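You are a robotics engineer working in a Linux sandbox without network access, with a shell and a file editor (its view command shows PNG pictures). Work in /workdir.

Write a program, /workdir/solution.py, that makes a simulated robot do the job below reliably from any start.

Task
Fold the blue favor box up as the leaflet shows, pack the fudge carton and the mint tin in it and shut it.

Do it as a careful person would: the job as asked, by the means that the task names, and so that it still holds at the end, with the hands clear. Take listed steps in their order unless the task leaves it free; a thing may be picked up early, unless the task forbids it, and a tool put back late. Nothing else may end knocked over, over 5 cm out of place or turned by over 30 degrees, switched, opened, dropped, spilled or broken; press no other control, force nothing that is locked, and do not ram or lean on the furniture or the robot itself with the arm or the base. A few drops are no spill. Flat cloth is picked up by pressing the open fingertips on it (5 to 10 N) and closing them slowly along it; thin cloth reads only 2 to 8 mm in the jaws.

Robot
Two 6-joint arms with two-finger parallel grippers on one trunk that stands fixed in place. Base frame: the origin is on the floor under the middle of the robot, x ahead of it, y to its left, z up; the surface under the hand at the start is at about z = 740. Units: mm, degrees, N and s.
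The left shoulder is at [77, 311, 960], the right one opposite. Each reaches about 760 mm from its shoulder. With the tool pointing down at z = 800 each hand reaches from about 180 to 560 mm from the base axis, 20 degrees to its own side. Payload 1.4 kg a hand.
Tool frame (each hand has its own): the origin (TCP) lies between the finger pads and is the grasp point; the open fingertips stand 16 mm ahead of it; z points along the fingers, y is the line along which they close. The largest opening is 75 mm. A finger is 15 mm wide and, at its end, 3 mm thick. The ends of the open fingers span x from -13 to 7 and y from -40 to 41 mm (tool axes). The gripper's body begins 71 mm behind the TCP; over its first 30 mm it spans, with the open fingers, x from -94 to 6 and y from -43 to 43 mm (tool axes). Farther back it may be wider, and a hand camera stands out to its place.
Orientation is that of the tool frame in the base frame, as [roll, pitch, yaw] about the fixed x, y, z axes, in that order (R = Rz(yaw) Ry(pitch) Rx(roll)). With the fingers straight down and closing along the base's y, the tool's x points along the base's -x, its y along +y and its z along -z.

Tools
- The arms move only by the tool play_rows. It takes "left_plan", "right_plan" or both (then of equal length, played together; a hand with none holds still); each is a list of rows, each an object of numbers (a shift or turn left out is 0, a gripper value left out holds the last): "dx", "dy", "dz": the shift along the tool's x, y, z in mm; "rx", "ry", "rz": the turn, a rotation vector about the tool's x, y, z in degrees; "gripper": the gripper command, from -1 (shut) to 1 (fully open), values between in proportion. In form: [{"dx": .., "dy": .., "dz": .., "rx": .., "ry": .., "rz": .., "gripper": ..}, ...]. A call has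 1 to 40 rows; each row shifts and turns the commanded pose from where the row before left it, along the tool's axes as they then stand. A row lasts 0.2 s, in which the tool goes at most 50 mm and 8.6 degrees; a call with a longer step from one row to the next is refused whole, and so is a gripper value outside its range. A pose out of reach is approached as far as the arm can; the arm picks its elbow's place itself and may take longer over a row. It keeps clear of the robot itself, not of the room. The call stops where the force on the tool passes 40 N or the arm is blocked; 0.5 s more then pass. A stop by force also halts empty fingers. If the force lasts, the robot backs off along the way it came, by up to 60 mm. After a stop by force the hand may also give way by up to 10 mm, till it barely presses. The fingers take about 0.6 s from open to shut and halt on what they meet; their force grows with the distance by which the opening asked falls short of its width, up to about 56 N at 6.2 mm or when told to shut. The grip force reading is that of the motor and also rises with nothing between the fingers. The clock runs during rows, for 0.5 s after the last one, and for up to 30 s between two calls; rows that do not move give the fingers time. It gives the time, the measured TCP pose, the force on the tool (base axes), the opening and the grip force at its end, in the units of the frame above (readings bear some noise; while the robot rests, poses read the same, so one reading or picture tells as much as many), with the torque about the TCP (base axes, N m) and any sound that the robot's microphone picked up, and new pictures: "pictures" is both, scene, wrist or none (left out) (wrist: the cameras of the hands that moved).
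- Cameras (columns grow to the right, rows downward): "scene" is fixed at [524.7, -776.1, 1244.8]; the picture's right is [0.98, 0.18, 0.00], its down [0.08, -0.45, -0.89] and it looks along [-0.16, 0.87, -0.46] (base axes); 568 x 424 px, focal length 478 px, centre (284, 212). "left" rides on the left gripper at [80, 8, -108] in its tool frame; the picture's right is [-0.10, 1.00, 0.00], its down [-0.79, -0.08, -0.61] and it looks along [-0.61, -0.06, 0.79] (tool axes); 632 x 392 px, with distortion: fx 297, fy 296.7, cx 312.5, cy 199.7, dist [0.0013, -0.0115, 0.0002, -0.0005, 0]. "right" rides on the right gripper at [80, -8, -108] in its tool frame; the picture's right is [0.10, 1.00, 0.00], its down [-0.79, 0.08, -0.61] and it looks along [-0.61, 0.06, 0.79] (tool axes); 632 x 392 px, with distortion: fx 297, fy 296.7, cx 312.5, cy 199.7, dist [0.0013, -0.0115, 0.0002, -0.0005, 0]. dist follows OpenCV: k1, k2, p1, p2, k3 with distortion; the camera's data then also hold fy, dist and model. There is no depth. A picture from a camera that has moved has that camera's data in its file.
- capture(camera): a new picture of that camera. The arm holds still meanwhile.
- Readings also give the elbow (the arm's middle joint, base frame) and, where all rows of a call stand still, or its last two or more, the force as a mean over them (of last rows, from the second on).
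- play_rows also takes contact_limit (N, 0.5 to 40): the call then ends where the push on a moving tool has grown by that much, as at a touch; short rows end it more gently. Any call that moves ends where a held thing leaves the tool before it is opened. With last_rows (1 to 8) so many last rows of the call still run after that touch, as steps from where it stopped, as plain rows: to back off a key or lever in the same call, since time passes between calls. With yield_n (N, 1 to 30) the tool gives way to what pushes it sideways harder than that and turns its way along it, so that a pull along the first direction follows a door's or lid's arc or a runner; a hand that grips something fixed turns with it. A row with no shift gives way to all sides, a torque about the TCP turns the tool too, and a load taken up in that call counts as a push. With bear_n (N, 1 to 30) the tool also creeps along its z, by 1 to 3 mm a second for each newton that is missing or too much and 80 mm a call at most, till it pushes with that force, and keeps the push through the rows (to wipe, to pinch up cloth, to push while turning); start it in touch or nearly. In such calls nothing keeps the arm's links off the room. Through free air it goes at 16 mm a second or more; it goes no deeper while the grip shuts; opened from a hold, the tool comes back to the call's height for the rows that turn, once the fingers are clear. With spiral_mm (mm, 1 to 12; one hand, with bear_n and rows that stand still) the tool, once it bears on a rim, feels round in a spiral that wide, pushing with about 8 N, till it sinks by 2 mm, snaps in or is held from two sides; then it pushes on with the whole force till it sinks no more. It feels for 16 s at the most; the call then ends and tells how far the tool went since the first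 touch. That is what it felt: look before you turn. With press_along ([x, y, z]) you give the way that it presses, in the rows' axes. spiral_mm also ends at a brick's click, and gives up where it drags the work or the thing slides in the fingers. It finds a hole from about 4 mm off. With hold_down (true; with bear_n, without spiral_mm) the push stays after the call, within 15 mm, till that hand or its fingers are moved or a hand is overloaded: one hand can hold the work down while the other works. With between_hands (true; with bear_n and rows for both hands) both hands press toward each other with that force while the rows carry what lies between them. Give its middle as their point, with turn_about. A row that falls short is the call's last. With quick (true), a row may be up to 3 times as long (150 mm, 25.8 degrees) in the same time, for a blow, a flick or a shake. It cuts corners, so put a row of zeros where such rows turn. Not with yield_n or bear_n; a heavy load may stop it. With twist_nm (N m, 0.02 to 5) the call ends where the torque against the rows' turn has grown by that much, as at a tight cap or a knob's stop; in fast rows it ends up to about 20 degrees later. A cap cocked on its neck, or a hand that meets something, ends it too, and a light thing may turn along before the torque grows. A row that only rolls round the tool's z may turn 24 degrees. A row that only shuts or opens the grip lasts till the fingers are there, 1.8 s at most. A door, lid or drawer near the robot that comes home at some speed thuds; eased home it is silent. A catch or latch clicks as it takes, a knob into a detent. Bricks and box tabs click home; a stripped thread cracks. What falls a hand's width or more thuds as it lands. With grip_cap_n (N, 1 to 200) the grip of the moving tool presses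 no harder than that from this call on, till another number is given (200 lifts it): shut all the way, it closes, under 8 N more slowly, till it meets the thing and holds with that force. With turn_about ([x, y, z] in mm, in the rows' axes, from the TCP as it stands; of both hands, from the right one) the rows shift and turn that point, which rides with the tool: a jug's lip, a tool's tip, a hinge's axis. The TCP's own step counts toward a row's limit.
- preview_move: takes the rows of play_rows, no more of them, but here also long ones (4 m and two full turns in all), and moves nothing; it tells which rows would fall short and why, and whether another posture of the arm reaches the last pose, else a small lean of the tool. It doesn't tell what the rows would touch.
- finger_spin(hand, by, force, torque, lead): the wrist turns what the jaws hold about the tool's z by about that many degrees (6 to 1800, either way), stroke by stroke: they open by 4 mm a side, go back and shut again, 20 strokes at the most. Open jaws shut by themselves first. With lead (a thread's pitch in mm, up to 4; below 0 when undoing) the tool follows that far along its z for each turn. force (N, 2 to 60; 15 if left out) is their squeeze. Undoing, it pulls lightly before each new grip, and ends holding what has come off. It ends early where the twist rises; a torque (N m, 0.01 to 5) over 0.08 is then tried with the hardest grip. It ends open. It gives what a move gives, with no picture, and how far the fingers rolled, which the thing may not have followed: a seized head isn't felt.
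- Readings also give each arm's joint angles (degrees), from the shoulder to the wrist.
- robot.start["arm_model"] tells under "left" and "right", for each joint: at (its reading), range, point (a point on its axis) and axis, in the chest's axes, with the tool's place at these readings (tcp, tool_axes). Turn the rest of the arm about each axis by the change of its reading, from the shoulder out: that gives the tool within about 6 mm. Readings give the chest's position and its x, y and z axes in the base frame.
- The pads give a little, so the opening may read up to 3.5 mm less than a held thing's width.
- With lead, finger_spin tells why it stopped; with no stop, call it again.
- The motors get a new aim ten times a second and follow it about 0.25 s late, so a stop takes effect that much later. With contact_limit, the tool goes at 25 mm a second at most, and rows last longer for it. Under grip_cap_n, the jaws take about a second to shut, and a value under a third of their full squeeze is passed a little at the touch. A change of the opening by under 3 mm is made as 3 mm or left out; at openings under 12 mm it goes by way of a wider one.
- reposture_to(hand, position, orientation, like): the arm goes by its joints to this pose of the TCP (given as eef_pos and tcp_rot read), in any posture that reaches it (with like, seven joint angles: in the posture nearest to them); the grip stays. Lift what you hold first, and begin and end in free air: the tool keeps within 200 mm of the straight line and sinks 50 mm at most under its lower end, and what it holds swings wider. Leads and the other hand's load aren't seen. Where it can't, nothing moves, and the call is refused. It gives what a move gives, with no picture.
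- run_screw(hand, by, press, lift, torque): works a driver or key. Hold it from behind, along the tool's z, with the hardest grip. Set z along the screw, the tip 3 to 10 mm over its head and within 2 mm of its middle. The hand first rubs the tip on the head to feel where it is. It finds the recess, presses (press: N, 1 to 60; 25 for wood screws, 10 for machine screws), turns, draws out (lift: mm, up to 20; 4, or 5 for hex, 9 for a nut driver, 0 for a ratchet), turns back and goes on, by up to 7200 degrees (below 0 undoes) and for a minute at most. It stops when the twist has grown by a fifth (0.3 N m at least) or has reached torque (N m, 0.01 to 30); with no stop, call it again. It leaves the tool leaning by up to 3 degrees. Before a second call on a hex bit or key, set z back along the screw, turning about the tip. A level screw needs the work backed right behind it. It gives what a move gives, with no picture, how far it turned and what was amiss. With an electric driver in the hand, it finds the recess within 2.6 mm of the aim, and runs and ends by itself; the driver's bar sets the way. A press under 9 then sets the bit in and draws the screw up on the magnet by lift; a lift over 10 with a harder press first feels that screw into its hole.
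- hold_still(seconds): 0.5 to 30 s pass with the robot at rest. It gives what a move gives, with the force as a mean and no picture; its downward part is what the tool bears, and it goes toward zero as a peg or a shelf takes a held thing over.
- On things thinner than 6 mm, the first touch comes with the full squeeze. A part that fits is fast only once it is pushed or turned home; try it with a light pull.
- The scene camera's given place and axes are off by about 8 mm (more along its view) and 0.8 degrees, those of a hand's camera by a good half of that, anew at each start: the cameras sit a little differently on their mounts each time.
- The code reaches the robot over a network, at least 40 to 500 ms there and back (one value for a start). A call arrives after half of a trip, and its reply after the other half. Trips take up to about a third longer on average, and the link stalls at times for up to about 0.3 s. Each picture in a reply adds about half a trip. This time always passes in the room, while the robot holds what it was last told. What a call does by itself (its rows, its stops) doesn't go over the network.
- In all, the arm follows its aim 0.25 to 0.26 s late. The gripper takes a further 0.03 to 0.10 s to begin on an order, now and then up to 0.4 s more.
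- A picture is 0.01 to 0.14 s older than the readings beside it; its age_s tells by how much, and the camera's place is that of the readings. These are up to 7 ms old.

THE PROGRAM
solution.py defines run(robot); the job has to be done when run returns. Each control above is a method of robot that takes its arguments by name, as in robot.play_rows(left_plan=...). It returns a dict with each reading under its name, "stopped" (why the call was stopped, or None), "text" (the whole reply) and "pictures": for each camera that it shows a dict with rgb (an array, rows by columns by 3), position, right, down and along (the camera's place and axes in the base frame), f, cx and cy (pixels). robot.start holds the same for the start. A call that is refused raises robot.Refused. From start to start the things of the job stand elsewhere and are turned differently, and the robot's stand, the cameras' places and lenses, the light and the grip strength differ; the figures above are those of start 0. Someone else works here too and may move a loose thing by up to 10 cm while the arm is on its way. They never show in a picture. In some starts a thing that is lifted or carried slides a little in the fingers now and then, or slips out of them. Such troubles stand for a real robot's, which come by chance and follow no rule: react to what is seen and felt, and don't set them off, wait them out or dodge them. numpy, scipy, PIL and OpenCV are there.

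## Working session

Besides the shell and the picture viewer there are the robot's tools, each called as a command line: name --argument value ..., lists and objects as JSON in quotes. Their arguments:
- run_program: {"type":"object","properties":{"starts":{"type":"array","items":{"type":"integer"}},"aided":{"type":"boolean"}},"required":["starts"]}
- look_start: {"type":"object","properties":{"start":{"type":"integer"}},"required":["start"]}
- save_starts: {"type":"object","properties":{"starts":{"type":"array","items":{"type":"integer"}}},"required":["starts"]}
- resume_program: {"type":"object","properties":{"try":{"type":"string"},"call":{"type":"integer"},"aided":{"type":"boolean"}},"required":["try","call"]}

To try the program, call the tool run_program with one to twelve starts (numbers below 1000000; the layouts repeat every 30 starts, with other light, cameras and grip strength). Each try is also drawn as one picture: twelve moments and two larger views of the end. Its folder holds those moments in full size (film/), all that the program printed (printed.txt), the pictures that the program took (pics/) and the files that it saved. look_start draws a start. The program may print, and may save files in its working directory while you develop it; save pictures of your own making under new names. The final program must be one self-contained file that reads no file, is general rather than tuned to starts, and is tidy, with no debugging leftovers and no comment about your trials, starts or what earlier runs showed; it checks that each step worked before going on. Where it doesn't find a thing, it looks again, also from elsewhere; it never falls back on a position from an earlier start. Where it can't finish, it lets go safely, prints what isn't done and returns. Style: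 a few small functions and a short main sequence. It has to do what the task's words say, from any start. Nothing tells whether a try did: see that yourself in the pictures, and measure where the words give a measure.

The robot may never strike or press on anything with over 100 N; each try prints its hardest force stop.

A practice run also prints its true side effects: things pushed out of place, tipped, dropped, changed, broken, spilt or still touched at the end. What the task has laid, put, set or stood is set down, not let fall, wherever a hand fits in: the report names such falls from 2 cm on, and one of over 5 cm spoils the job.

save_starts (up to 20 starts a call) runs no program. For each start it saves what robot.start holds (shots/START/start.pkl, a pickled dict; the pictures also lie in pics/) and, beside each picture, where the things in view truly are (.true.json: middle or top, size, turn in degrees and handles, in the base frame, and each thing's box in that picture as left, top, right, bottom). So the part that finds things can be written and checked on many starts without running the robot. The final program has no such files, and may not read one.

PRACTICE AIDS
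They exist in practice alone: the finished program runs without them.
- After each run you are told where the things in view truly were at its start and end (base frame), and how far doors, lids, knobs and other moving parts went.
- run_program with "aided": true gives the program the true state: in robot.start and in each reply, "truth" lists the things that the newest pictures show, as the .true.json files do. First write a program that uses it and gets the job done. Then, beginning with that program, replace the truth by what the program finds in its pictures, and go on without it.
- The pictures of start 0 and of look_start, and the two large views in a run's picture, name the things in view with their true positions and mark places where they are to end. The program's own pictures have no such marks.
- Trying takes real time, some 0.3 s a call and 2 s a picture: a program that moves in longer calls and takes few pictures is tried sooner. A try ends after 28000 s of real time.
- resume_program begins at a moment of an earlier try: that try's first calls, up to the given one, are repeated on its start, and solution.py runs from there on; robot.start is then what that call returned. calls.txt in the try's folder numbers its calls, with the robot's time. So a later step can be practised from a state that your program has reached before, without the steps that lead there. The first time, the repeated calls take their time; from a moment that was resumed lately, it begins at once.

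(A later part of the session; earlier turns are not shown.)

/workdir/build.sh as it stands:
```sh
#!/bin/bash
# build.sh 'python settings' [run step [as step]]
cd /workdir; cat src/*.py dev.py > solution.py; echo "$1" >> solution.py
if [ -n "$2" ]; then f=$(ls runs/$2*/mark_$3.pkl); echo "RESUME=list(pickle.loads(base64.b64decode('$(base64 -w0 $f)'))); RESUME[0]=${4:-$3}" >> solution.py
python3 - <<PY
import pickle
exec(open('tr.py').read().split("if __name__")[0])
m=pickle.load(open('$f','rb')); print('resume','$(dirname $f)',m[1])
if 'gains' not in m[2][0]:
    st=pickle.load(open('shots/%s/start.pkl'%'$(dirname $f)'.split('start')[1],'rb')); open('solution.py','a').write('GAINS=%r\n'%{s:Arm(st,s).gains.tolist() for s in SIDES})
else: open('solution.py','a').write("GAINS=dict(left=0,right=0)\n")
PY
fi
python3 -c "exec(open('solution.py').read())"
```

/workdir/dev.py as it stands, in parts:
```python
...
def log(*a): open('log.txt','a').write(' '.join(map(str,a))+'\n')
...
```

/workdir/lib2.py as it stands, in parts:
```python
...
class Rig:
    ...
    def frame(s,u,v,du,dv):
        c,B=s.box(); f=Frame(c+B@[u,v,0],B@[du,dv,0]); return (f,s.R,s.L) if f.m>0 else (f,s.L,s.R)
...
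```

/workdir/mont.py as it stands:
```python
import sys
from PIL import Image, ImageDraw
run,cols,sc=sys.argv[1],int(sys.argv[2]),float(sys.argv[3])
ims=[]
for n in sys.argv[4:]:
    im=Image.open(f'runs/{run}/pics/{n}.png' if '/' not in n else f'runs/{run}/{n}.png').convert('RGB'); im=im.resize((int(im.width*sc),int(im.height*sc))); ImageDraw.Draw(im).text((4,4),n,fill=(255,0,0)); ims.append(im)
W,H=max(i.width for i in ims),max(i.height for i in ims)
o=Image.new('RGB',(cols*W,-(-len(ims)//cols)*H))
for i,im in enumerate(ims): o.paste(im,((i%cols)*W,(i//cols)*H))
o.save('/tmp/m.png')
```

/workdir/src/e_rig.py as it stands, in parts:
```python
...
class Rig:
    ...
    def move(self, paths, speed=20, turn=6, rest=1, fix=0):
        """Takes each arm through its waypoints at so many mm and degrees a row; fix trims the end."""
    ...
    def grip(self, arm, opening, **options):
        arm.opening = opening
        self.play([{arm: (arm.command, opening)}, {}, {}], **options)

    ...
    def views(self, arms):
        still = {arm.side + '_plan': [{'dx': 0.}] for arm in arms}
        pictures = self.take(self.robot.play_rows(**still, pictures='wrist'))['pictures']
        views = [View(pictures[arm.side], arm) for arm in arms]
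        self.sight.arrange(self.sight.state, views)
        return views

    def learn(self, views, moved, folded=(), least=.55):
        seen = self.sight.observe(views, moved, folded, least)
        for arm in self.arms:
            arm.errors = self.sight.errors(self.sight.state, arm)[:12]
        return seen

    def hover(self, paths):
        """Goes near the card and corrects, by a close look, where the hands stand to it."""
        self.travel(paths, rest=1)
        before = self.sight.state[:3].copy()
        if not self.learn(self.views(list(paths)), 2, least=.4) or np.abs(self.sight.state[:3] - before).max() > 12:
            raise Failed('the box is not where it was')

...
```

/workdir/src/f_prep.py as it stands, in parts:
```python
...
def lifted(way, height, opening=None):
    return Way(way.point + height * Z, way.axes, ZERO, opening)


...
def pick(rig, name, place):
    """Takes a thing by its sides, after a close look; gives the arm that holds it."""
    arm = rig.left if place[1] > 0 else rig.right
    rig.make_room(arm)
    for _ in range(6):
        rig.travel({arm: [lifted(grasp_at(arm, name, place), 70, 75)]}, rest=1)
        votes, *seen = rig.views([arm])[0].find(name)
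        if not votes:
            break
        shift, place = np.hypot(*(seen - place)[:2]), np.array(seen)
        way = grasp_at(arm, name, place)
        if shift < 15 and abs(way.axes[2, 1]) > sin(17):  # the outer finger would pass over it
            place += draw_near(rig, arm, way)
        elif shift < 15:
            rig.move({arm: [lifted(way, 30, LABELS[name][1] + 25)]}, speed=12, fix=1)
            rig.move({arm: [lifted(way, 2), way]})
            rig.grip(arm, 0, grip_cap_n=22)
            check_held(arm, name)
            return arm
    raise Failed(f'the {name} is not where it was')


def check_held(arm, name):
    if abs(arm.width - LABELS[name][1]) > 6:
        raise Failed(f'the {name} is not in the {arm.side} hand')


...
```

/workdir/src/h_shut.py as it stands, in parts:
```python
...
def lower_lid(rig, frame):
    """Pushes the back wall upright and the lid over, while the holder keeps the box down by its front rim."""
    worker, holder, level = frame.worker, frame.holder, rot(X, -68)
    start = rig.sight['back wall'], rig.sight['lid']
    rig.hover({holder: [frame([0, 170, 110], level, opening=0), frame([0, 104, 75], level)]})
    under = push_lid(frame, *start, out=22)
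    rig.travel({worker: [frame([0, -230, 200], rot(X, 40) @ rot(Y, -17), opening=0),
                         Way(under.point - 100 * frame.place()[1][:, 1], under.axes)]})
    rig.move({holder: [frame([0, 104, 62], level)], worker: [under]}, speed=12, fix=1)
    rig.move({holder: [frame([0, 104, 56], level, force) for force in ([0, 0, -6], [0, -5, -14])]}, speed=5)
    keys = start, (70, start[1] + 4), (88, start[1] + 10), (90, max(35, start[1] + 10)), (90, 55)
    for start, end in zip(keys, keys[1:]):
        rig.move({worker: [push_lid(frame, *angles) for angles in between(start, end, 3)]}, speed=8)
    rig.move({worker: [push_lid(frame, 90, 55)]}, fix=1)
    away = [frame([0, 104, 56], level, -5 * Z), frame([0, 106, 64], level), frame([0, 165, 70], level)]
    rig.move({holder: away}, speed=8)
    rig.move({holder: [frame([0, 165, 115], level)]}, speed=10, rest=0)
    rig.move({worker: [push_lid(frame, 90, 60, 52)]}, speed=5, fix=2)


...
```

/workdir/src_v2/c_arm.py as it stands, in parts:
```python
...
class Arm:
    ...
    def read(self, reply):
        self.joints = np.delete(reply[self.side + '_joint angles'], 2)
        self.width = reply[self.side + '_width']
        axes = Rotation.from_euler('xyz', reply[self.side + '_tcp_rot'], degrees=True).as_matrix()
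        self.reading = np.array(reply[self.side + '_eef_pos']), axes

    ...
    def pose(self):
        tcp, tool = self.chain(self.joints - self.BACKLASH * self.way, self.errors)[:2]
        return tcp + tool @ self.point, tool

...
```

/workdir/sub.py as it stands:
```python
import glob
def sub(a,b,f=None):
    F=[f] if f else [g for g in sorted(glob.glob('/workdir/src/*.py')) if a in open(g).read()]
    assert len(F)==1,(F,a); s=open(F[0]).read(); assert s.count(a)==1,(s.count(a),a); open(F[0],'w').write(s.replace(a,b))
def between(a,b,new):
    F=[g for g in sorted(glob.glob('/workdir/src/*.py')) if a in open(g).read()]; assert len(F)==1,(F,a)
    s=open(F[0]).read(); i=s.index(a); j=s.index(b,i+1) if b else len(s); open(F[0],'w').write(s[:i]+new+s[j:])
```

```bash
cd /workdir && python3 - <<'E'
exec(open('sub.py').read())
sub('''            rig.move({arm: [lifted(way, 2), way]})
            rig.grip(arm, 0, grip_cap_n=22)
            check_held(arm, name)
            return arm
''','''            rig.move({arm: [lifted(way, 2), way]})
            if arm.pose()[0][2] < way.point[2] + 9:  # else a fingertip stands on the thing
                rig.grip(arm, 0, grip_cap_n=22)
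                check_held(arm, name)
                return arm
''')
import glob,re,collections,numpy as np
D=collections.defaultdict(list)
for f in glob.glob('runs/12[79]*/log.txt'):
    for l in open(f):
        m=re.match(r'\s+#\d+ (\w+) (\w+) (ok|FAIL) ([\d.]+)',l)
        if m: D[m[1]].append(float(m[4]))
for k,v in D.items(): print(k,len(v),np.sort(v)[:7],np.median(v))
E
grep -n "lower_lid" runs/129_start300/log.txt | cut -c1-60; ls runs/129_start300/pics | tail -20 | grep png | tr '\n' ' '
```

```text
calibrate 112 [0.   0.5  0.58 0.62 0.69 0.74 0.75] 0.87
step 357 [0.52 0.58 0.66 0.7  0.71 0.72 0.73] 0.84
drag 59 [0.81 0.83 0.83 0.84 0.84 0.84 0.84] 0.89
bring 138 [0.67 0.69 0.69 0.73 0.74 0.75 0.75] 0.87
hold 171 [0.71 0.72 0.72 0.76 0.76 0.77 0.77] 0.86
meet 166 [0.38 0.57 0.58 0.59 0.65 0.65 0.67] 0.8
carry 79 [0.54 0.59 0.61 0.63 0.64 0.64 0.64] 0.79
fold_ear 52 [0.5  0.58 0.59 0.65 0.65 0.66 0.67] 0.8
sweep_front 13 [0.69 0.72 0.73 0.74 0.74 0.78 0.79] 0.79
raise_back 13 [0.72 0.73 0.74 0.75 0.75 0.75 0.77] 0.77
pack 58 [0.77 0.79 0.83 0.83 0.84 0.84 0.84] 0.87
lower_lid 13 [0.35 0.45 0.46 0.54 0.54 0.55 0.56] 0.56
147:  #566 lower_lid l FAIL 0.35 [363.  37.  99.] err [-9. -
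148:  TROUBLE #566 the box is not where it was ['step:1322',
150:  #576 lower_lid l ok 0.45 [364.  36.  99.] err [-8. -1.
621_left.png 621_right.png 623_left.png 623_right.png 626_left.png 634_left.png 634_right.png 636_left.png 672_left.png 672_right.png 
```

```bash
cd /workdir && python3 mont.py 129_start300 2 1 626_left 636_left; grep -h "lower_lid" runs/1[12]*/log.txt | grep -E " (ok|FAIL) " | awk '{print $5}' | sort -n | tr '\n' ' '
```

```text
0.35 0.45 0.46 0.48 0.51 0.51 0.52 0.54 0.54 0.54 0.54 0.55 0.55 0.55 0.56 0.56 0.57 0.57 0.58 0.59 0.60 0.60 0.60 0.61 0.61 0.62 0.62 0.62 0.67 
```

View /tmp/m.png

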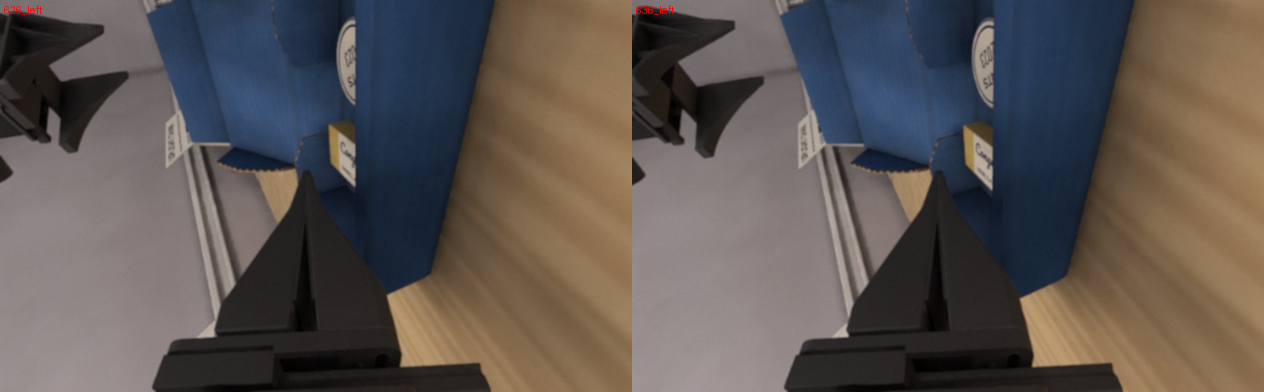

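```bash
cd /workdir && python3 - <<'E'
exec(open('sub.py').read())
sub('''    def hover(self, paths):''','''    def hover(self, paths, least=.4):''')
sub('''self.learn(self.views(list(paths)), 2, least=.4) or np.abs(self.sight.state[:3] - before).max() > 12:''','''self.learn(self.views(list(paths)), 2, (), least) or np.abs(self.sight.state[:3] - before).max() > 12:''')
sub('''frame([0, 104, 75], level)]})''','''frame([0, 104, 75], level)]}, least=.3)''')
E
awk 'length>120' src/*.py; ./build.sh "VERB=2; WATCH=('pick','set_down','draw_near')"
```

```text
(no output)
```

run_program --starts '[301,310,311,312,313,314,315,316,317,318]' --aided true

```text
start 301: the program ran to its end; ended at 1295 s after 585 calls; force stops 0; side effects: none; picture: runs/130_start301/film.png
truly, at the start (base frame, mm): blue favor box middle [307.0, 9.0, 741.0], turned 163.0 degrees; fudge carton middle [498.0, 347.0, 749.0], turned 131.0 degrees; blue favor box inside top [306.0, 8.0, 743.0], turned 163.0 degrees; mint tin middle [530.0, -217.0, 749.0], turned -54.0 degrees; blue favor box wall top middle [340.0, 121.0, 741.0], turned to -0.0 degrees (shut 90.0, open 0.0); blue favor box inner wall middle [349.0, 148.0, 741.0], turned to -0.0 degrees (shut 90.0, open 0.0); blue favor box front wall middle [332.0, 93.0, 741.0], turned to -0.0 degrees (shut 90.0, open 0.0); blue favor box right front ear middle [225.0, 126.0, 741.0], turned to -0.0 degrees (shut 90.0, open 0.0); blue favor box right side middle [199.0, 42.0, 741.0], turned to -0.0 degrees (shut 90.0, open 0.0); blue favor box left front ear middle [439.0, 61.0, 741.0], turned to -0.0 degrees (shut 90.0, open 0.0); blue favor box left side middle [414.0, -23.0, 741.0], turned to -0.0 degrees (shut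 90.0, open 0.0); blue favor box back wall middle [282.0, -74.0, 741.0], turned to -0.0 degrees (shut 90.0, open 0.0); blue favor box left back ear middle [389.0, -106.0, 741.0], turned to 0.0 degrees (shut 90.0, open 0.0); red plug middle [390.0, -795.0, 747.0], turned -90.0 degrees; blue favor box lid middle [258.0, -153.0, 741.0], turned to 0.0 degrees (shut 90.0, open 0.0); blue favor box lid flap middle [235.0, -227.0, 741.0], turned to -0.0 degrees (shut 90.0, open 0.0)
truly, at the end (base frame, mm): blue favor box middle [366.0, 51.0, 741.0], turned -172.0 degrees; blue favor box wall top middle [358.0, 109.0, 792.0], turned to 93.6 degrees (shut 90.0, open 0.0); blue favor box front wall middle [358.0, 112.0, 767.0], turned to 89.5 degrees (shut 90.0, open 0.0); blue favor box inner wall middle [359.0, 105.0, 767.0], turned to 85.6 degrees (shut 90.0, open 0.0); blue favor box back wall middle [375.0, -11.0, 767.0], turned to 87.7 degrees (shut 90.0, open 0.0); blue favor box lid flap middle [359.0, 101.0, 765.0], turned to 84.0 degrees (shut 90.0, open 0.0); blue favor box lid middle [367.0, 44.0, 789.0], turned to 95.6 degrees (shut 90.0, open 0.0); blue favor box left side middle [452.0, 63.0, 767.0], turned to 90.7 degrees (shut 90.0, open 0.0); blue favor box left lid wing middle [448.0, 57.0, 770.0], turned to 90.1 degrees (shut 90.0, open 0.0); blue favor box right lid wing middle [287.0, 35.0, 770.0], turned to 92.6 degrees (shut 90.0, open 0.0); blue favor box right side middle [281.0, 39.0, 767.0], turned to 89.8 degrees (shut 90.0, open 0.0); leaflet middle [727.0, 158.0, 873.0], turned -80.0 degrees
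truly, parts that move: blue favor box wall top turns from 90 (shut) to 0 (open) degrees: -0 at the start, -0 to 98.2 on the way, 93.6 at the end; blue favor box inner wall turns from 90 (shut) to 0 (open) degrees: -0 at the start, -1.3 to 111.4 on the way, 85.6 at the end; blue favor box front wall turns from 90 (shut) to 0 (open) degrees: -0 at the start, -0 to 90.5 on the way, 89.5 at the end; blue favor box right front ear turns from 90 (shut) to 0 (open) degrees: -0 at the start, -35 to 150.3 on the way, 89.6 at the end; blue favor box right side turns from 90 (shut) to 0 (open) degrees: -0 at the start, -0 to 148.4 on the way, 89.8 at the end; blue favor box left front ear turns from 90 (shut) to 0 (open) degrees: -0 at the start, -37.6 to 150.2 on the way, 89.6 at the end; blue favor box left side turns from 90 (shut) to 0 (open) degrees: -0 at the start, -0 to 149.1 on the way, 90.7 at the end; blue favor box back wall turns from 90 (shut) to 0 (open) degrees: -0 at the start, -1.6 to 90.5 on the way, 87.7 at the end
The box is folded, packed and shut.

start 310: the program ran to its end; ended at 1490 s after 658 calls; force stops 0; side effects: none; picture: runs/130_start310/film.png
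truly, at the start (base frame, mm): blue favor box middle [405.0, -110.0, 741.0], turned -80.0 degrees; fudge carton middle [485.0, 168.0, 749.0], turned -30.0 degrees; blue favor box inside top [407.0, -109.0, 743.0], turned -80.0 degrees; mint tin middle [293.0, -345.0, 749.0], turned -20.0 degrees; blue favor box right front ear middle [339.0, -235.0, 741.0], turned to -0.0 degrees (shut 90.0, open 0.0); blue favor box front wall middle [319.0, -125.0, 741.0], turned to -0.0 degrees (shut 90.0, open 0.0); blue favor box wall top middle [291.0, -130.0, 741.0], turned to -0.0 degrees (shut 90.0, open 0.0); blue favor box right side middle [425.0, -220.0, 741.0], turned to -0.0 degrees (shut 90.0, open 0.0); blue favor box inner wall middle [263.0, -135.0, 741.0], turned to -0.0 degrees (shut 90.0, open 0.0); blue favor box right back ear middle [510.0, -205.0, 741.0], turned to 0.0 degrees (shut 90.0, open 0.0); blue favor box back wall middle [491.0, -94.0, 741.0], turned to -0.0 degrees (shut 90.0, open 0.0); blue favor box left front ear middle [299.0, -15.0, 741.0], turned to -0.0 degrees (shut 90.0, open 0.0); blue favor box left side middle [385.0, 1.0, 741.0], turned to -0.0 degrees (shut 90.0, open 0.0); blue favor box right lid wing middle [592.0, -178.0, 741.0], turned to 0.0 degrees (shut 90.0, open 0.0); blue favor box left back ear middle [471.0, 16.0, 741.0], turned to 0.0 degrees (shut 90.0, open 0.0); blue favor box lid middle [572.0, -80.0, 741.0], turned to -0.0 degrees (shut 90.0, open 0.0)
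truly, at the end (base frame, mm): blue favor box wall top middle [348.0, 108.0, 793.0], turned to 85.0 degrees (shut 90.0, open 0.0); blue favor box front wall middle [347.0, 111.0, 767.0], turned to 89.5 degrees (shut 90.0, open 0.0); blue favor box inner wall middle [348.0, 104.0, 768.0], turned to 94.3 degrees (shut 90.0, open 0.0); blue favor box lid flap middle [349.0, 99.0, 769.0], turned to 85.8 degrees (shut 90.0, open 0.0); blue favor box back wall middle [364.0, -13.0, 767.0], turned to 87.6 degrees (shut 90.0, open 0.0); blue favor box lid middle [357.0, 43.0, 791.0], turned to 93.8 degrees (shut 90.0, open 0.0); blue favor box left lid wing middle [437.0, 56.0, 772.0], turned to 93.5 degrees (shut 90.0, open 0.0); blue favor box left side middle [441.0, 61.0, 767.0], turned to 91.2 degrees (shut 90.0, open 0.0); blue favor box right lid wing middle [276.0, 34.0, 772.0], turned to 92.5 degrees (shut 90.0, open 0.0); blue favor box right side middle [270.0, 38.0, 767.0], turned to 89.5 degrees (shut 90.0, open 0.0)
truly, parts that move: blue favor box right front ear turns from 90 (shut) to 0 (open) degrees: -0 at the start, -62.9 to 149.2 on the way, 89.6 at the end; blue favor box front wall turns from 90 (shut) to 0 (open) degrees: -0 at the start, -0.1 to 90.5 on the way, 89.5 at the end; blue favor box wall top turns from 90 (shut) to 0 (open) degrees: -0 at the start, -0 to 98.7 on the way, 85 at the end; blue favor box right side turns from 90 (shut) to 0 (open) degrees: -0 at the start, -0 to 156.8 on the way, 89.5 at the end; blue favor box inner wall turns from 90 (shut) to 0 (open) degrees: -0 at the start, -0 to 113.8 on the way, 94.3 at the end; blue favor box right back ear turns from 90 (shut) to 0 (open) degrees: 0 at the start, -64.7 to 148.5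 on the way, 89.4 at the end; blue favor box back wall turns from 90 (shut) to 0 (open) degrees: -0 at the start, -4 to 90.5 on the way, 87.6 at the end; blue favor box left front ear turns from 90 (shut) to 0 (open) degrees: -0 at the start, -61.5 to 151.3 on the way, 89.6 at the end
Trouble while trying to fold the lid flap: the panel slipped off the finger
Trouble while trying to fold the lid flap: the panel slipped off the finger
The box is folded, packed and shut.

start 311: the program ran to its end; ended at 1380 s after 591 calls; force stops 0; side effects: none; picture: runs/130_start311/film.png
truly, at the start (base frame, mm): blue favor box middle [434.0, -120.0, 741.0], turned -55.0 degrees; fudge carton middle [482.0, 146.0, 749.0], turned -35.0 degrees; blue favor box inside top [436.0, -119.0, 743.0], turned -55.0 degrees; mint tin middle [303.0, -339.0, 749.0], turned 91.0 degrees; blue favor box inner wall middle [316.0, -203.0, 741.0], turned to -0.0 degrees (shut 90.0, open 0.0); blue favor box wall top middle [339.0, -187.0, 741.0], turned to -0.0 degrees (shut 90.0, open 0.0); blue favor box front wall middle [363.0, -170.0, 741.0], turned to -0.0 degrees (shut 90.0, open 0.0); blue favor box right front ear middle [427.0, -262.0, 741.0], turned to -0.0 degrees (shut 90.0, open 0.0); blue favor box left front ear middle [298.0, -78.0, 741.0], turned to -0.0 degrees (shut 90.0, open 0.0); blue favor box right side middle [499.0, -212.0, 741.0], turned to -0.0 degrees (shut 90.0, open 0.0); blue favor box left side middle [370.0, -28.0, 741.0], turned to -0.0 degrees (shut 90.0, open 0.0); blue favor box back wall middle [506.0, -70.0, 741.0], turned to -0.0 degrees (shut 90.0, open 0.0); blue favor box right back ear middle [570.0, -162.0,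 741.0], turned to 0.0 degrees (shut 90.0, open 0.0); blue favor box left back ear middle [441.0, 22.0, 741.0], turned to 0.0 degrees (shut 90.0, open 0.0); blue favor box lid middle [573.0, -23.0, 741.0], turned to -0.0 degrees (shut 90.0, open 0.0); blue favor box right lid wing middle [633.0, -104.0, 741.0], turned to 0.0 degrees (shut 90.0, open 0.0)
truly, at the end (base frame, mm): blue favor box wall top middle [360.0, 111.0, 793.0], turned to 83.7 degrees (shut 90.0, open 0.0); blue favor box front wall middle [360.0, 114.0, 767.0], turned to 89.5 degrees (shut 90.0, open 0.0); blue favor box inner wall middle [361.0, 107.0, 768.0], turned to 95.5 degrees (shut 90.0, open 0.0); blue favor box lid flap middle [362.0, 103.0, 769.0], turned to 85.9 degrees (shut 90.0, open 0.0); blue favor box back wall middle [380.0, -9.0, 767.0], turned to 87.6 degrees (shut 90.0, open 0.0); blue favor box lid middle [371.0, 46.0, 791.0], turned to 93.8 degrees (shut 90.0, open 0.0); blue favor box left lid wing middle [451.0, 62.0, 772.0], turned to 90.9 degrees (shut 90.0, open 0.0); blue favor box left side middle [455.0, 67.0, 767.0], turned to 91.1 degrees (shut 90.0, open 0.0); blue favor box right lid wing middle [290.0, 35.0, 772.0], turned to 90.2 degrees (shut 90.0, open 0.0); blue favor box right side middle [285.0, 39.0, 767.0], turned to 89.5 degrees (shut 90.0, open 0.0); leaflet middle [814.0, -217.0, 873.0], turned -102.0 degrees
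truly, parts that move: blue favor box inner wall turns from 90 (shut) to 0 (open) degrees: -0 at the start, -0.9 to 111.9 on the way, 95.5 at the end; blue favor box wall top turns from 90 (shut) to 0 (open) degrees: -0 at the start, -0 to 98.3 on the way, 83.7 at the end; blue favor box front wall turns from 90 (shut) to 0 (open) degrees: -0 at the start, -0.1 to 90.5 on the way, 89.5 at the end; blue favor box right front ear turns from 90 (shut) to 0 (open) degrees: -0 at the start, -28.3 to 150.1 on the way, 89.6 at the end; blue favor box left front ear turns from 90 (shut) to 0 (open) degrees: -0 at the start, -29.1 to 149.9 on the way, 89.6 at the end; blue favor box right side turns from 90 (shut) to 0 (open) degrees: -0 at the start, -0 to 146.9 on the way, 89.5 at the end; blue favor box left side turns from 90 (shut) to 0 (open) degrees: -0 at the start, -0 to 147.1 on the way, 91.1 at the end; blue favor box back wall turns from 90 (shut) to 0 (open) degrees: -0 at the start, -4.1 to 90.5 on the way, 87.6 at the end
The box is folded, packed and shut.

start 312: the program ran to its end; ended at 1315 s after 593 calls; force stops 0; side effects: none; picture: runs/130_start312/film.png
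truly, at the start (base frame, mm): blue favor box middle [319.0, -27.0, 741.0], turned -84.0 degrees; fudge carton middle [300.0, 165.0, 749.0], turned -170.0 degrees; blue favor box inside top [321.0, -26.0, 743.0], turned -84.0 degrees; mint tin middle [465.0, -220.0, 749.0], turned -120.0 degrees; blue favor box right front ear middle [245.0, -148.0, 741.0], turned to -0.0 degrees (shut 90.0, open 0.0); blue favor box left side middle [307.0, 85.0, 741.0], turned to -0.0 degrees (shut 90.0, open 0.0); blue favor box right side middle [332.0, -138.0, 741.0], turned to -0.0 degrees (shut 90.0, open 0.0); blue favor box left back ear middle [393.0, 94.0, 741.0], turned to 0.0 degrees (shut 90.0, open 0.0); blue favor box left front ear middle [220.0, 75.0, 741.0], turned to -0.0 degrees (shut 90.0, open 0.0)
truly, at the end (base frame, mm): blue favor box wall top middle [348.0, 104.0, 792.0], turned to 93.8 degrees (shut 90.0, open 0.0); blue favor box front wall middle [348.0, 108.0, 767.0], turned to 89.5 degrees (shut 90.0, open 0.0); blue favor box inner wall middle [349.0, 101.0, 767.0], turned to 85.4 degrees (shut 90.0, open 0.0); blue favor box lid flap middle [349.0, 96.0, 768.0], turned to 85.6 degrees (shut 90.0, open 0.0); blue favor box back wall middle [366.0, -15.0, 767.0], turned to 87.6 degrees (shut 90.0, open 0.0); blue favor box lid middle [358.0, 40.0, 791.0], turned to 94.1 degrees (shut 90.0, open 0.0); blue favor box left lid wing middle [438.0, 54.0, 772.0], turned to 90.9 degrees (shut 90.0, open 0.0); blue favor box left side middle [442.0, 59.0, 767.0], turned to 90.8 degrees (shut 90.0, open 0.0); blue favor box right lid wing middle [277.0, 30.0, 772.0], turned to 91.7 degrees (shut 90.0, open 0.0); blue favor box right side middle [271.0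, 34.0, 767.0], turned to 89.8 degrees (shut 90.0, open 0.0); leaflet middle [786.0, -155.0, 873.0], turned -88.0 degrees
truly, parts that move: blue favor box right front ear turns from 90 (shut) to 0 (open) degrees: -0 at the start, -32.3 to 151.9 on the way, 89.6 at the end; blue favor box left side turns from 90 (shut) to 0 (open) degrees: -0 at the start, -0 to 147.7 on the way, 90.8 at the end; blue favor box right side turns from 90 (shut) to 0 (open) degrees: -0 at the start, -0 to 147.8 on the way, 89.8 at the end; blue favor box left back ear turns from 90 (shut) to 0 (open) degrees: 0 at the start, -31.7 to 148.9 on the way, 89.5 at the end; blue favor box left front ear turns from 90 (shut) to 0 (open) degrees: -0 at the start, -31.8 to 149.8 on the way, 89.6 at the end; blue favor box right back ear turns from 90 (shut) to 0 (open) degrees: 0 at the start, -32.2 to 149.1 on the way, 89.5 at the end; blue favor box left lid wing turns from 90 (shut) to 0 (open) degrees: 0 at the start, 0 to 153.9 on the way, 90.9 at the end; blue favor box right lid wing turns from 90 (shut) to 0 (open) degrees: 0 at the start, 0 to 155.5 on the way, 91.7 at the end
The box is folded, packed and shut.

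start 313: the program ran to its end; ended at 1425 s after 673 calls; force stops 0; side effects: none; picture: runs/130_start313/film.png
truly, at the start (base frame, mm): blue favor box middle [360.0, 47.0, 741.0], turned -88.0 degrees; fudge carton middle [484.0, 260.0, 749.0], turned 25.0 degrees; blue favor box inside top [362.0, 47.0, 743.0], turned -88.0 degrees; mint tin middle [432.0, -319.0, 749.0], turned 113.0 degrees; blue favor box right front ear middle [276.0, -67.0, 741.0], turned to -0.0 degrees (shut 90.0, open 0.0); blue favor box right side middle [363.0, -65.0, 741.0], turned to -0.0 degrees (shut 90.0, open 0.0); blue favor box right back ear middle [450.0, -62.0, 741.0], turned to 0.0 degrees (shut 90.0, open 0.0); blue favor box front wall middle [273.0, 45.0, 741.0], turned to -0.0 degrees (shut 90.0, open 0.0); blue favor box wall top middle [244.0, 44.0, 741.0], turned to -0.0 degrees (shut 90.0, open 0.0); blue favor box inner wall middle [216.0, 43.0, 741.0], turned to -0.0 degrees (shut 90.0, open 0.0); blue favor box back wall middle [447.0, 50.0, 741.0], turned to -0.0 degrees (shut 90.0, open 0.0); blue favor box right lid wing middle [535.0, -48.0, 741.0], turned to 0.0 degrees (shut 90.0, open 0.0); blue favor box left front ear middle [269.0, 157.0, 741.0], turned to -0.0 degrees (shut 90.0, open 0.0); blue favor box lid middle [529.0, 52.0, 741.0], turned to -0.0 degrees (shut 90.0, open 0.0); blue favor box left side middle [357.0, 160.0, 741.0], turned to -0.0 degrees (shut 90.0, open 0.0); blue favor box left back ear middle [444.0, 162.0, 741.0], turned to 0.0 degrees (shut 90.0, open 0.0)
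truly, at the end (base frame, mm): blue favor box wall top middle [344.0, 105.0, 793.0], turned to 86.0 degrees (shut 90.0, open 0.0); blue favor box front wall middle [343.0, 109.0, 767.0], turned to 89.4 degrees (shut 90.0, open 0.0); blue favor box inner wall middle [344.0, 102.0, 768.0], turned to 93.2 degrees (shut 90.0, open 0.0); blue favor box lid flap middle [345.0, 97.0, 769.0], turned to 86.2 degrees (shut 90.0, open 0.0); blue favor box back wall middle [360.0, -15.0, 767.0], turned to 87.6 degrees (shut 90.0, open 0.0); blue favor box lid middle [352.0, 40.0, 791.0], turned to 93.5 degrees (shut 90.0, open 0.0); blue favor box left side middle [437.0, 59.0, 767.0], turned to 89.9 degrees (shut 90.0, open 0.0); blue favor box right lid wing middle [271.0, 32.0, 773.0], turned to 92.3 degrees (shut 90.0, open 0.0); blue favor box right side middle [265.0, 36.0, 767.0], turned to 89.5 degrees (shut 90.0, open 0.0)
truly, parts that move: blue favor box right front ear turns from 90 (shut) to 0 (open) degrees: -0 at the start, -63.1 to 151 on the way, 89.6 at the end; blue favor box right side turns from 90 (shut) to 0 (open) degrees: -0 at the start, -0 to 157.2 on the way, 89.5 at the end; blue favor box right back ear turns from 90 (shut) to 0 (open) degrees: 0 at the start, -66.4 to 148.7 on the way, 89.4 at the end; blue favor box front wall turns from 90 (shut) to 0 (open) degrees: -0 at the start, -0 to 90.5 on the way, 89.4 at the end; blue favor box wall top turns from 90 (shut) to 0 (open) degrees: -0 at the start, -0 to 98.5 on the way, 86 at the end; blue favor box inner wall turns from 90 (shut) to 0 (open) degrees: -0 at the start, -1.5 to 110.6 on the way, 93.2 at the end; blue favor box back wall turns from 90 (shut) to 0 (open) degrees: -0 at the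 start, -3.6 to 90.5 on the way, 87.6 at the end; blue favor box right lid wing turns from 90 (shut) to 0 (open) degrees: 0 at the start, 0 to 156.6 on the way, 92.3 at the end
Trouble while trying to fold the front wall, wall top, inner wall: the panel slipped off the finger
Trouble while trying to fold the left lid wing: a hand could not follow its path
Trouble while trying to fold the lid flap: a hand could not follow its path
Trouble while trying to pack the fudge carton: the fudge carton is not in the left hand
Trouble while trying to pack the fudge carton: the fudge carton is not in the left hand
The box is folded, packed and shut.

start 314: the program ran to its end; ended at 1566 s after 625 calls; force stops 1, the hardest at 40 N; side effects: none; picture: runs/130_start314/film.png
truly, at the start (base frame, mm): blue favor box middle [352.0, -76.0, 741.0], turned -73.0 degrees; fudge carton middle [467.0, 298.0, 749.0], turned 135.0 degrees; blue favor box inside top [354.0, -75.0, 743.0], turned -73.0 degrees; mint tin middle [435.0, -275.0, 749.0], turned 44.0 degrees; blue favor box left side middle [319.0, 32.0, 741.0], turned to -0.0 degrees (shut 90.0, open 0.0); blue favor box left back ear middle [402.0, 57.0, 741.0], turned to 0.0 degrees (shut 90.0, open 0.0); blue favor box left front ear middle [235.0, 5.0, 741.0], turned to -0.0 degrees (shut 90.0, open 0.0); blue favor box left lid wing middle [487.0, 72.0, 741.0], turned to 0.0 degrees (shut 90.0, open 0.0); blue favor box back wall middle [436.0, -49.0, 741.0], turned to -0.0 degrees (shut 90.0, open 0.0); blue favor box front wall middle [269.0, -102.0, 741.0], turned to -0.0 degrees (shut 90.0, open 0.0); blue favor box wall top middle [242.0, -110.0, 741.0], turned to -0.0 degrees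 (shut 90.0, open 0.0); blue favor box lid middle [514.0, -25.0, 741.0], turned to -0.0 degrees (shut 90.0, open 0.0); blue favor box inner wall middle [214.0, -119.0, 741.0], turned to -0.0 degrees (shut 90.0, open 0.0); blue favor box lid flap middle [588.0, -2.0, 741.0], turned to -0.0 degrees (shut 90.0, open 0.0); blue favor box right side middle [386.0, -183.0, 741.0], turned to -0.0 degrees (shut 90.0, open 0.0); blue favor box right back ear middle [469.0, -156.0, 741.0], turned to 0.0 degrees (shut 90.0, open 0.0)
truly, at the end (base frame, mm): blue favor box middle [352.0, 45.0, 741.0], turned -173.0 degrees; blue favor box wall top middle [345.0, 103.0, 793.0], turned to 85.2 degrees (shut 90.0, open 0.0); blue favor box front wall middle [344.0, 106.0, 767.0], turned to 89.5 degrees (shut 90.0, open 0.0); blue favor box inner wall middle [345.0, 99.0, 768.0], turned to 94.0 degrees (shut 90.0, open 0.0); blue favor box lid flap middle [346.0, 94.0, 768.0], turned to 85.6 degrees (shut 90.0, open 0.0); blue favor box back wall middle [360.0, -18.0, 767.0], turned to 87.6 degrees (shut 90.0, open 0.0); blue favor box lid middle [353.0, 38.0, 791.0], turned to 94.1 degrees (shut 90.0, open 0.0); blue favor box left lid wing middle [434.0, 50.0, 772.0], turned to 91.4 degrees (shut 90.0, open 0.0); blue favor box left side middle [437.0, 56.0, 767.0], turned to 91.1 degrees (shut 90.0, open 0.0); blue favor box right lid wing middle [272.0, 29.0, 772.0], turned to 90.7 degrees (shut 90.0, open 0.0); blue favor box right side middle [266.0, 34.0, 767.0], turned to 90.4 degrees (shut 90.0, open 0.0); leaflet middle [772.0, -40.0, 873.0], turned -110.0 degrees
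truly, parts that move: blue favor box left side turns from 90 (shut) to 0 (open) degrees: -0 at the start, -0 to 150.7 on the way, 91.1 at the end; blue favor box left back ear turns from 90 (shut) to 0 (open) degrees: 0 at the start, -43.9 to 146.9 on the way, 89.5 at the end; blue favor box left front ear turns from 90 (shut) to 0 (open) degrees: -0 at the start, -44 to 150.3 on the way, 89.6 at the end; blue favor box left lid wing turns from 90 (shut) to 0 (open) degrees: 0 at the start, 0 to 154.6 on the way, 91.4 at the end; blue favor box back wall turns from 90 (shut) to 0 (open) degrees: -0 at the start, -3.7 to 90.5 on the way, 87.6 at the end; blue favor box front wall turns from 90 (shut) to 0 (open) degrees: -0 at the start, -0 to 90.5 on the way, 89.5 at the end; blue favor box wall top turns from 90 (shut) to 0 (open) degrees: -0 at the start, -0 to 98.6 on the way, 85.2 at the end; blue favor box lid turns from 90 (shut) to 0 (open) degrees: -0 at the start, -0.3 to 94.1 on the way, 94.1 at the end
Trouble while trying to fold the right back ear: stopped in row 12 (right hand): the force on the tool passed its limit at 40 N (the readings are from after the stop); the commanded pose is now the measured one
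The box is folded, packed and shut.

start 315: the program ran to its end; ended at 1625 s after 757 calls; force stops 0; side effects: none; picture: runs/130_start315/film.png
truly, at the start (base frame, mm): blue favor box middle [364.0, 48.0, 741.0], turned -87.0 degrees; fudge carton middle [456.0, 378.0, 749.0], turned 118.0 degrees; blue favor box inside top [365.0, 48.0, 743.0], turned -87.0 degrees; mint tin middle [474.0, -160.0, 749.0], turned 130.0 degrees; three-shaped numeral middle [399.0, 944.0, 748.0], turned -83.0 degrees
truly, at the end (base frame, mm): blue favor box wall top middle [349.0, 107.0, 793.0], turned to 87.4 degrees (shut 90.0, open 0.0); blue favor box front wall middle [349.0, 110.0, 767.0], turned to 89.4 degrees (shut 90.0, open 0.0); blue favor box inner wall middle [349.0, 103.0, 768.0], turned to 91.8 degrees (shut 90.0, open 0.0); blue favor box lid flap middle [350.0, 98.0, 768.0], turned to 85.8 degrees (shut 90.0, open 0.0); blue favor box back wall middle [362.0, -14.0, 767.0], turned to 87.6 degrees (shut 90.0, open 0.0); blue favor box lid middle [356.0, 41.0, 791.0], turned to 93.9 degrees (shut 90.0, open 0.0); blue favor box left lid wing middle [437.0, 53.0, 772.0], turned to 91.7 degrees (shut 90.0, open 0.0); blue favor box left side middle [441.0, 58.0, 767.0], turned to 91.1 degrees (shut 90.0, open 0.0); blue favor box right lid wing middle [275.0, 35.0, 772.0], turned to 91.0 degrees (shut 90.0, open 0.0); blue favor box right side middle [269.0, 39.0, 767.0], turned to 89.5 degrees (shut 90.0, open 0.0); leaflet middle [770.0, 83.0, 873.0], turned -96.0 degrees
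truly, parts that move: blue favor box left side turns from 90 (shut) to 0 (open) degrees: -0 at the start, -0 to 148.7 on the way, 91.1 at the end; blue favor box left back ear turns from 90 (shut) to 0 (open) degrees: 0 at the start, -36.1 to 148.8 on the way, 89.5 at the end; blue favor box right side turns from 90 (shut) to 0 (open) degrees: -0 at the start, -0 to 147.5 on the way, 89.5 at the end; blue favor box left front ear turns from 90 (shut) to 0 (open) degrees: -0 at the start, -36.1 to 150.2 on the way, 89.6 at the end; blue favor box right back ear turns from 90 (shut) to 0 (open) degrees: 0 at the start, -30.7 to 146.5 on the way, 89.4 at the end; blue favor box back wall turns from 90 (shut) to 0 (open) degrees: -0 at the start, -3.3 to 90.5 on the way, 87.6 at the end; blue favor box right front ear turns from 90 (shut) to 0 (open) degrees: -0 at the start, -30.7 to 150.6 on the way, 89.6 at the end; blue favor box left lid wing turns from 90 (shut) to 0 (open) degrees: 0 at the start, 0 to 155.7 on the way, 91.7 at the end
Trouble while trying to set the mint tin aside: the mint tin is not where it was
Trouble while trying to fold the left side: the panel slipped off the finger
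Trouble while trying to fold the left lid wing: the panel slipped off the finger
Trouble while trying to fold the right lid wing: the panel slipped off the finger
Trouble while trying to fold the lid flap: the panel slipped off the finger
Trouble while trying to fold the lid flap: the panel slipped off the finger
Trouble while trying to fold the lid flap: the panel slipped off the finger
Trouble while trying to fold the lid flap: the panel slipped off the finger
The box is folded, packed and shut.

start 316: the program ran to its end; ended at 1414 s after 628 calls; force stops 0; side effects: none; picture: runs/130_start316/film.png
truly, at the start (base frame, mm): blue favor box middle [315.0, -37.0, 741.0], turned -87.0 degrees; fudge carton middle [431.0, 257.0, 749.0], turned -7.0 degrees; blue favor box inside top [317.0, -37.0, 743.0], turned -87.0 degrees; mint tin middle [370.0, -269.0, 749.0], turned -18.0 degrees; blue favor box right side middle [322.0, -149.0, 741.0], turned to -0.0 degrees (shut 90.0, open 0.0); blue favor box right front ear middle [234.0, -154.0, 741.0], turned to -0.0 degrees (shut 90.0, open 0.0); blue favor box right back ear middle [408.0, -144.0, 741.0], turned to 0.0 degrees (shut 90.0, open 0.0); blue favor box front wall middle [228.0, -42.0, 741.0], turned to -0.0 degrees (shut 90.0, open 0.0); blue favor box wall top middle [199.0, -44.0, 741.0], turned to -0.0 degrees (shut 90.0, open 0.0); blue favor box back wall middle [403.0, -32.0, 741.0], turned to -0.0 degrees (shut 90.0, open 0.0); blue favor box inner wall middle [171.0, -45.0, 741.0], turned to -0.0 degrees (shut 90.0, open 0.0); blue favor box right lid wing middle [493.0, -128.0, 741.0], turned to 0.0 degrees (shut 90.0, open 0.0); blue favor box lid middle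 [484.0, -28.0, 741.0], turned to -0.0 degrees (shut 90.0, open 0.0); blue favor box left side middle [309.0, 75.0, 741.0], turned to -0.0 degrees (shut 90.0, open 0.0); blue favor box left front ear middle [222.0, 70.0, 741.0], turned to -0.0 degrees (shut 90.0, open 0.0); blue favor box left back ear middle [396.0, 79.0, 741.0], turned to 0.0 degrees (shut 90.0, open 0.0)
truly, at the end (base frame, mm): blue favor box wall top middle [357.0, 101.0, 793.0], turned to 84.2 degrees (shut 90.0, open 0.0); blue favor box front wall middle [356.0, 104.0, 767.0], turned to 89.5 degrees (shut 90.0, open 0.0); blue favor box inner wall middle [357.0, 97.0, 768.0], turned to 95.1 degrees (shut 90.0, open 0.0); blue favor box lid flap middle [358.0, 93.0, 768.0], turned to 85.7 degrees (shut 90.0, open 0.0); blue favor box back wall middle [375.0, -19.0, 767.0], turned to 87.6 degrees (shut 90.0, open 0.0); blue favor box lid middle [367.0, 36.0, 791.0], turned to 93.9 degrees (shut 90.0, open 0.0); blue favor box left lid wing middle [446.0, 51.0, 772.0], turned to 94.2 degrees (shut 90.0, open 0.0); blue favor box left side middle [451.0, 56.0, 767.0], turned to 91.1 degrees (shut 90.0, open 0.0); blue favor box right lid wing middle [286.0, 26.0, 772.0], turned to 93.2 degrees (shut 90.0, open 0.0); blue favor box right side middle [280.0, 30.0, 767.0], turned to 90.2 degrees (shut 90.0, open 0.0); leaflet middle [774.0, 27.0, 873.0], turned -84.0 degrees
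truly, parts that move: blue favor box right side turns from 90 (shut) to 0 (open) degrees: -0 at the start, -0 to 148.7 on the way, 90.2 at the end; blue favor box right front ear turns from 90 (shut) to 0 (open) degrees: -0 at the start, -36.2 to 150.2 on the way, 89.6 at the end; blue favor box right back ear turns from 90 (shut) to 0 (open) degrees: 0 at the start, -36.1 to 148 on the way, 89.5 at the end; blue favor box front wall turns from 90 (shut) to 0 (open) degrees: -0 at the start, -0.1 to 90.6 on the way, 89.5 at the end; blue favor box wall top turns from 90 (shut) to 0 (open) degrees: -0 at the start, -0 to 98.4 on the way, 84.2 at the end; blue favor box back wall turns from 90 (shut) to 0 (open) degrees: -0 at the start, -2.6 to 90.5 on the way, 87.6 at the end; blue favor box inner wall turns from 90 (shut) to 0 (open) degrees: -0 at the start, -1.1 to 110.7 on the way, 95.1 at the end; blue favor box right lid wing turns from 90 (shut) to 0 (open) degrees: 0 at the start, 0 to 158 on the way, 93.2 at the end
Trouble while trying to fold the left side: the panel slipped off the finger
The box is folded, packed and shut.

start 317: the program ran to its end; ended at 1436 s after 585 calls; force stops 0; side effects: none; picture: runs/130_start317/film.png
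truly, at the start (base frame, mm): blue favor box middle [360.0, 101.0, 741.0], turned -176.0 degrees; fudge carton middle [532.0, 336.0, 749.0], turned 10.0 degrees; blue favor box inside top [360.0, 100.0, 743.0], turned -176.0 degrees; mint tin middle [281.0, -230.0, 749.0], turned 20.0 degrees; blue favor box right lid wing middle [270.0, -77.0, 741.0], turned to 0.0 degrees (shut 90.0, open 0.0); blue favor box right back ear middle [253.0, 8.0, 741.0], turned to 0.0 degrees (shut 90.0, open 0.0); blue favor box lid middle [371.0, -67.0, 741.0], turned to -0.0 degrees (shut 90.0, open 0.0); blue favor box back wall middle [365.0, 14.0, 741.0], turned to -0.0 degrees (shut 90.0, open 0.0); blue favor box right side middle [248.0, 94.0, 741.0], turned to -0.0 degrees (shut 90.0, open 0.0); blue favor box lid flap middle [376.0, -145.0, 741.0], turned to 0.0 degrees (shut 90.0, open 0.0); blue favor box left lid wing middle [471.0, -64.0, 741.0], turned to 0.0 degrees (shut 90.0, open 0.0); blue favor box left back ear middle [477.0, 22.0, 741.0], turned to 0.0 degrees (shut 90.0, open 0.0); blue favor box right front ear middle [242.0, 182.0, 741.0], turned to -0.0 degrees (shut 90.0, open 0.0); blue favor box front wall middle [354.0, 189.0, 741.0], turned to -0.0 degrees (shut 90.0, open 0.0); blue favor box left side middle [472.0, 109.0, 741.0], turned to -0.0 degrees (shut 90.0, open 0.0); blue favor box wall top middle [352.0, 217.0, 741.0], turned to -0.0 degrees (shut 90.0, open 0.0)
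truly, at the end (base frame, mm): blue favor box wall top middle [364.0, 107.0, 793.0], turned to 86.8 degrees (shut 90.0, open 0.0); blue favor box front wall middle [364.0, 110.0, 767.0], turned to 89.4 degrees (shut 90.0, open 0.0); blue favor box inner wall middle [365.0, 103.0, 768.0], turned to 92.4 degrees (shut 90.0, open 0.0); blue favor box lid flap middle [365.0, 99.0, 768.0], turned to 85.5 degrees (shut 90.0, open 0.0); blue favor box back wall middle [380.0, -13.0, 767.0], turned to 87.6 degrees (shut 90.0, open 0.0); blue favor box lid middle [373.0, 42.0, 791.0], turned to 94.2 degrees (shut 90.0, open 0.0); blue favor box left lid wing middle [453.0, 55.0, 772.0], turned to 91.5 degrees (shut 90.0, open 0.0); blue favor box left side middle [457.0, 60.0, 767.0], turned to 91.1 degrees (shut 90.0, open 0.0); blue favor box right lid wing middle [291.0, 34.0, 772.0], turned to 90.6 degrees (shut 90.0, open 0.0); blue favor box right side middle [286.0, 38.0, 767.0], turned to 89.6 degrees (shut 90.0, open 0.0); leaflet middle [741.0, 199.0, 873.0], turned -83.0 degrees
truly, parts that move: blue favor box right lid wing turns from 90 (shut) to 0 (open) degrees: 0 at the start, 0 to 153.3 on the way, 90.6 at the end; blue favor box right back ear turns from 90 (shut) to 0 (open) degrees: 0 at the start, -33.3 to 148 on the way, 89.4 at the end; blue favor box lid turns from 90 (shut) to 0 (open) degrees: -0 at the start, -0.1 to 94.2 on the way, 94.2 at the end; blue favor box back wall turns from 90 (shut) to 0 (open) degrees: -0 at the start, -4.8 to 90.5 on the way, 87.6 at the end; blue favor box right side turns from 90 (shut) to 0 (open) degrees: -0 at the start, -0 to 148 on the way, 89.6 at the end; blue favor box lid flap turns from 90 (shut) to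 0 (open) degrees: 0 at the start, 0 to 102.4 on the way, 85.5 at the end; blue favor box left lid wing turns from 90 (shut) to 0 (open) degrees: 0 at the start, 0 to 154.9 on the way, 91.5 at the end; blue favor box left back ear turns from 90 (shut) to 0 (open) degrees: 0 at the start, -29.7 to 148.8 on the way, 89.5 at the end
The box is folded, packed and shut.

start 318: the program ran to its end; ended at 1395 s after 590 calls; force stops 1, the hardest at 40 N; side effects: none; picture: runs/130_start318/film.png
truly, at the start (base frame, mm): blue favor box middle [447.0, -149.0, 741.0], turned -41.0 degrees; fudge carton middle [430.0, 136.0, 749.0], turned -81.0 degrees; blue favor box inside top [449.0, -148.0, 743.0], turned -41.0 degrees; mint tin middle [350.0, -424.0, 749.0], turned 179.0 degrees; blue favor box left side middle [363.0, -75.0, 741.0], turned to -0.0 degrees (shut 90.0, open 0.0); blue favor box left front ear middle [306.0, -141.0, 741.0], turned to -0.0 degrees (shut 90.0, open 0.0); blue favor box left back ear middle [420.0, -10.0, 741.0], turned to 0.0 degrees (shut 90.0, open 0.0); blue favor box inner wall middle [352.0, -258.0, 741.0], turned to -0.0 degrees (shut 90.0, open 0.0); blue favor box wall top middle [371.0, -236.0, 741.0], turned to -0.0 degrees (shut 90.0, open 0.0); blue favor box front wall middle [390.0, -215.0, 741.0], turned to -0.0 degrees (shut 90.0, open 0.0); blue favor box left lid wing middle [485.0, 47.0, 741.0], turned to 0.0 degrees (shut 90.0, open 0.0); blue favor box back wall middle [505.0, -83.0, 741.0], turned to -0.0 degrees (shut 90.0, open 0.0); blue favor box right front ear middle [474.0, -289.0, 741.0], turned to -0.0 degrees (shut 90.0, open 0.0); blue favor box lid middle [559.0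, -22.0, 741.0], turned to -0.0 degrees (shut 90.0, open 0.0); blue favor box right side middle [532.0, -223.0, 741.0], turned to -0.0 degrees (shut 90.0, open 0.0); blue favor box lid flap middle [610.0, 37.0, 741.0], turned to 0.0 degrees (shut 90.0, open 0.0)
truly, at the end (base frame, mm): blue favor box wall top middle [360.0, 101.0, 793.0], turned to 83.5 degrees (shut 90.0, open 0.0); blue favor box front wall middle [360.0, 105.0, 767.0], turned to 89.5 degrees (shut 90.0, open 0.0); blue favor box inner wall middle [361.0, 98.0, 768.0], turned to 95.6 degrees (shut 90.0, open 0.0); blue favor box back wall middle [376.0, -19.0, 767.0], turned to 87.6 degrees (shut 90.0, open 0.0); blue favor box lid flap middle [361.0, 93.0, 768.0], turned to 85.5 degrees (shut 90.0, open 0.0); blue favor box lid middle [369.0, 36.0, 791.0], turned to 94.2 degrees (shut 90.0, open 0.0); blue favor box left side middle [453.0, 55.0, 767.0], turned to 90.8 degrees (shut 90.0, open 0.0); blue favor box right lid wing middle [288.0, 28.0, 772.0], turned to 91.6 degrees (shut 90.0, open 0.0); blue favor box right side middle [282.0, 32.0, 767.0], turned to 89.6 degrees (shut 90.0, open 0.0)
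truly, parts that move: blue favor box left side turns from 90 (shut) to 0 (open) degrees: -0 at the start, -0 to 147.7 on the way, 90.8 at the end; blue favor box left front ear turns from 90 (shut) to 0 (open) degrees: -0 at the start, -31.9 to 150.9 on the way, 89.6 at the end; blue favor box left back ear turns from 90 (shut) to 0 (open) degrees: 0 at the start, -31.8 to 148.5 on the way, 89.5 at the end; blue favor box inner wall turns from 90 (shut) to 0 (open) degrees: -0 at the start, -1.1 to 111.9 on the way, 95.6 at the end; blue favor box wall top turns from 90 (shut) to 0 (open) degrees: -0 at the start, -0 to 98.5 on the way, 83.5 at the end; blue favor box front wall turns from 90 (shut) to 0 (open) degrees: -0 at the start, -0 to 90.6 on the way, 89.5 at the end; blue favor box left lid wing turns from 90 (shut) to 0 (open) degrees: 0 at the start, 0 to 158.9 on the way, 93.7 at the end; blue favor box back wall turns from 90 (shut) to 0 (open) degrees: -0 at the start, -3.2 to 90.5 on the way, 87.6 at the end
Trouble while trying to fold the right side: stopped in row 6 (left hand): the force on the tool passed its limit at 40 N (the readings are from after the stop); the commanded pose is now the measured one
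The box is folded, packed and shut.
```

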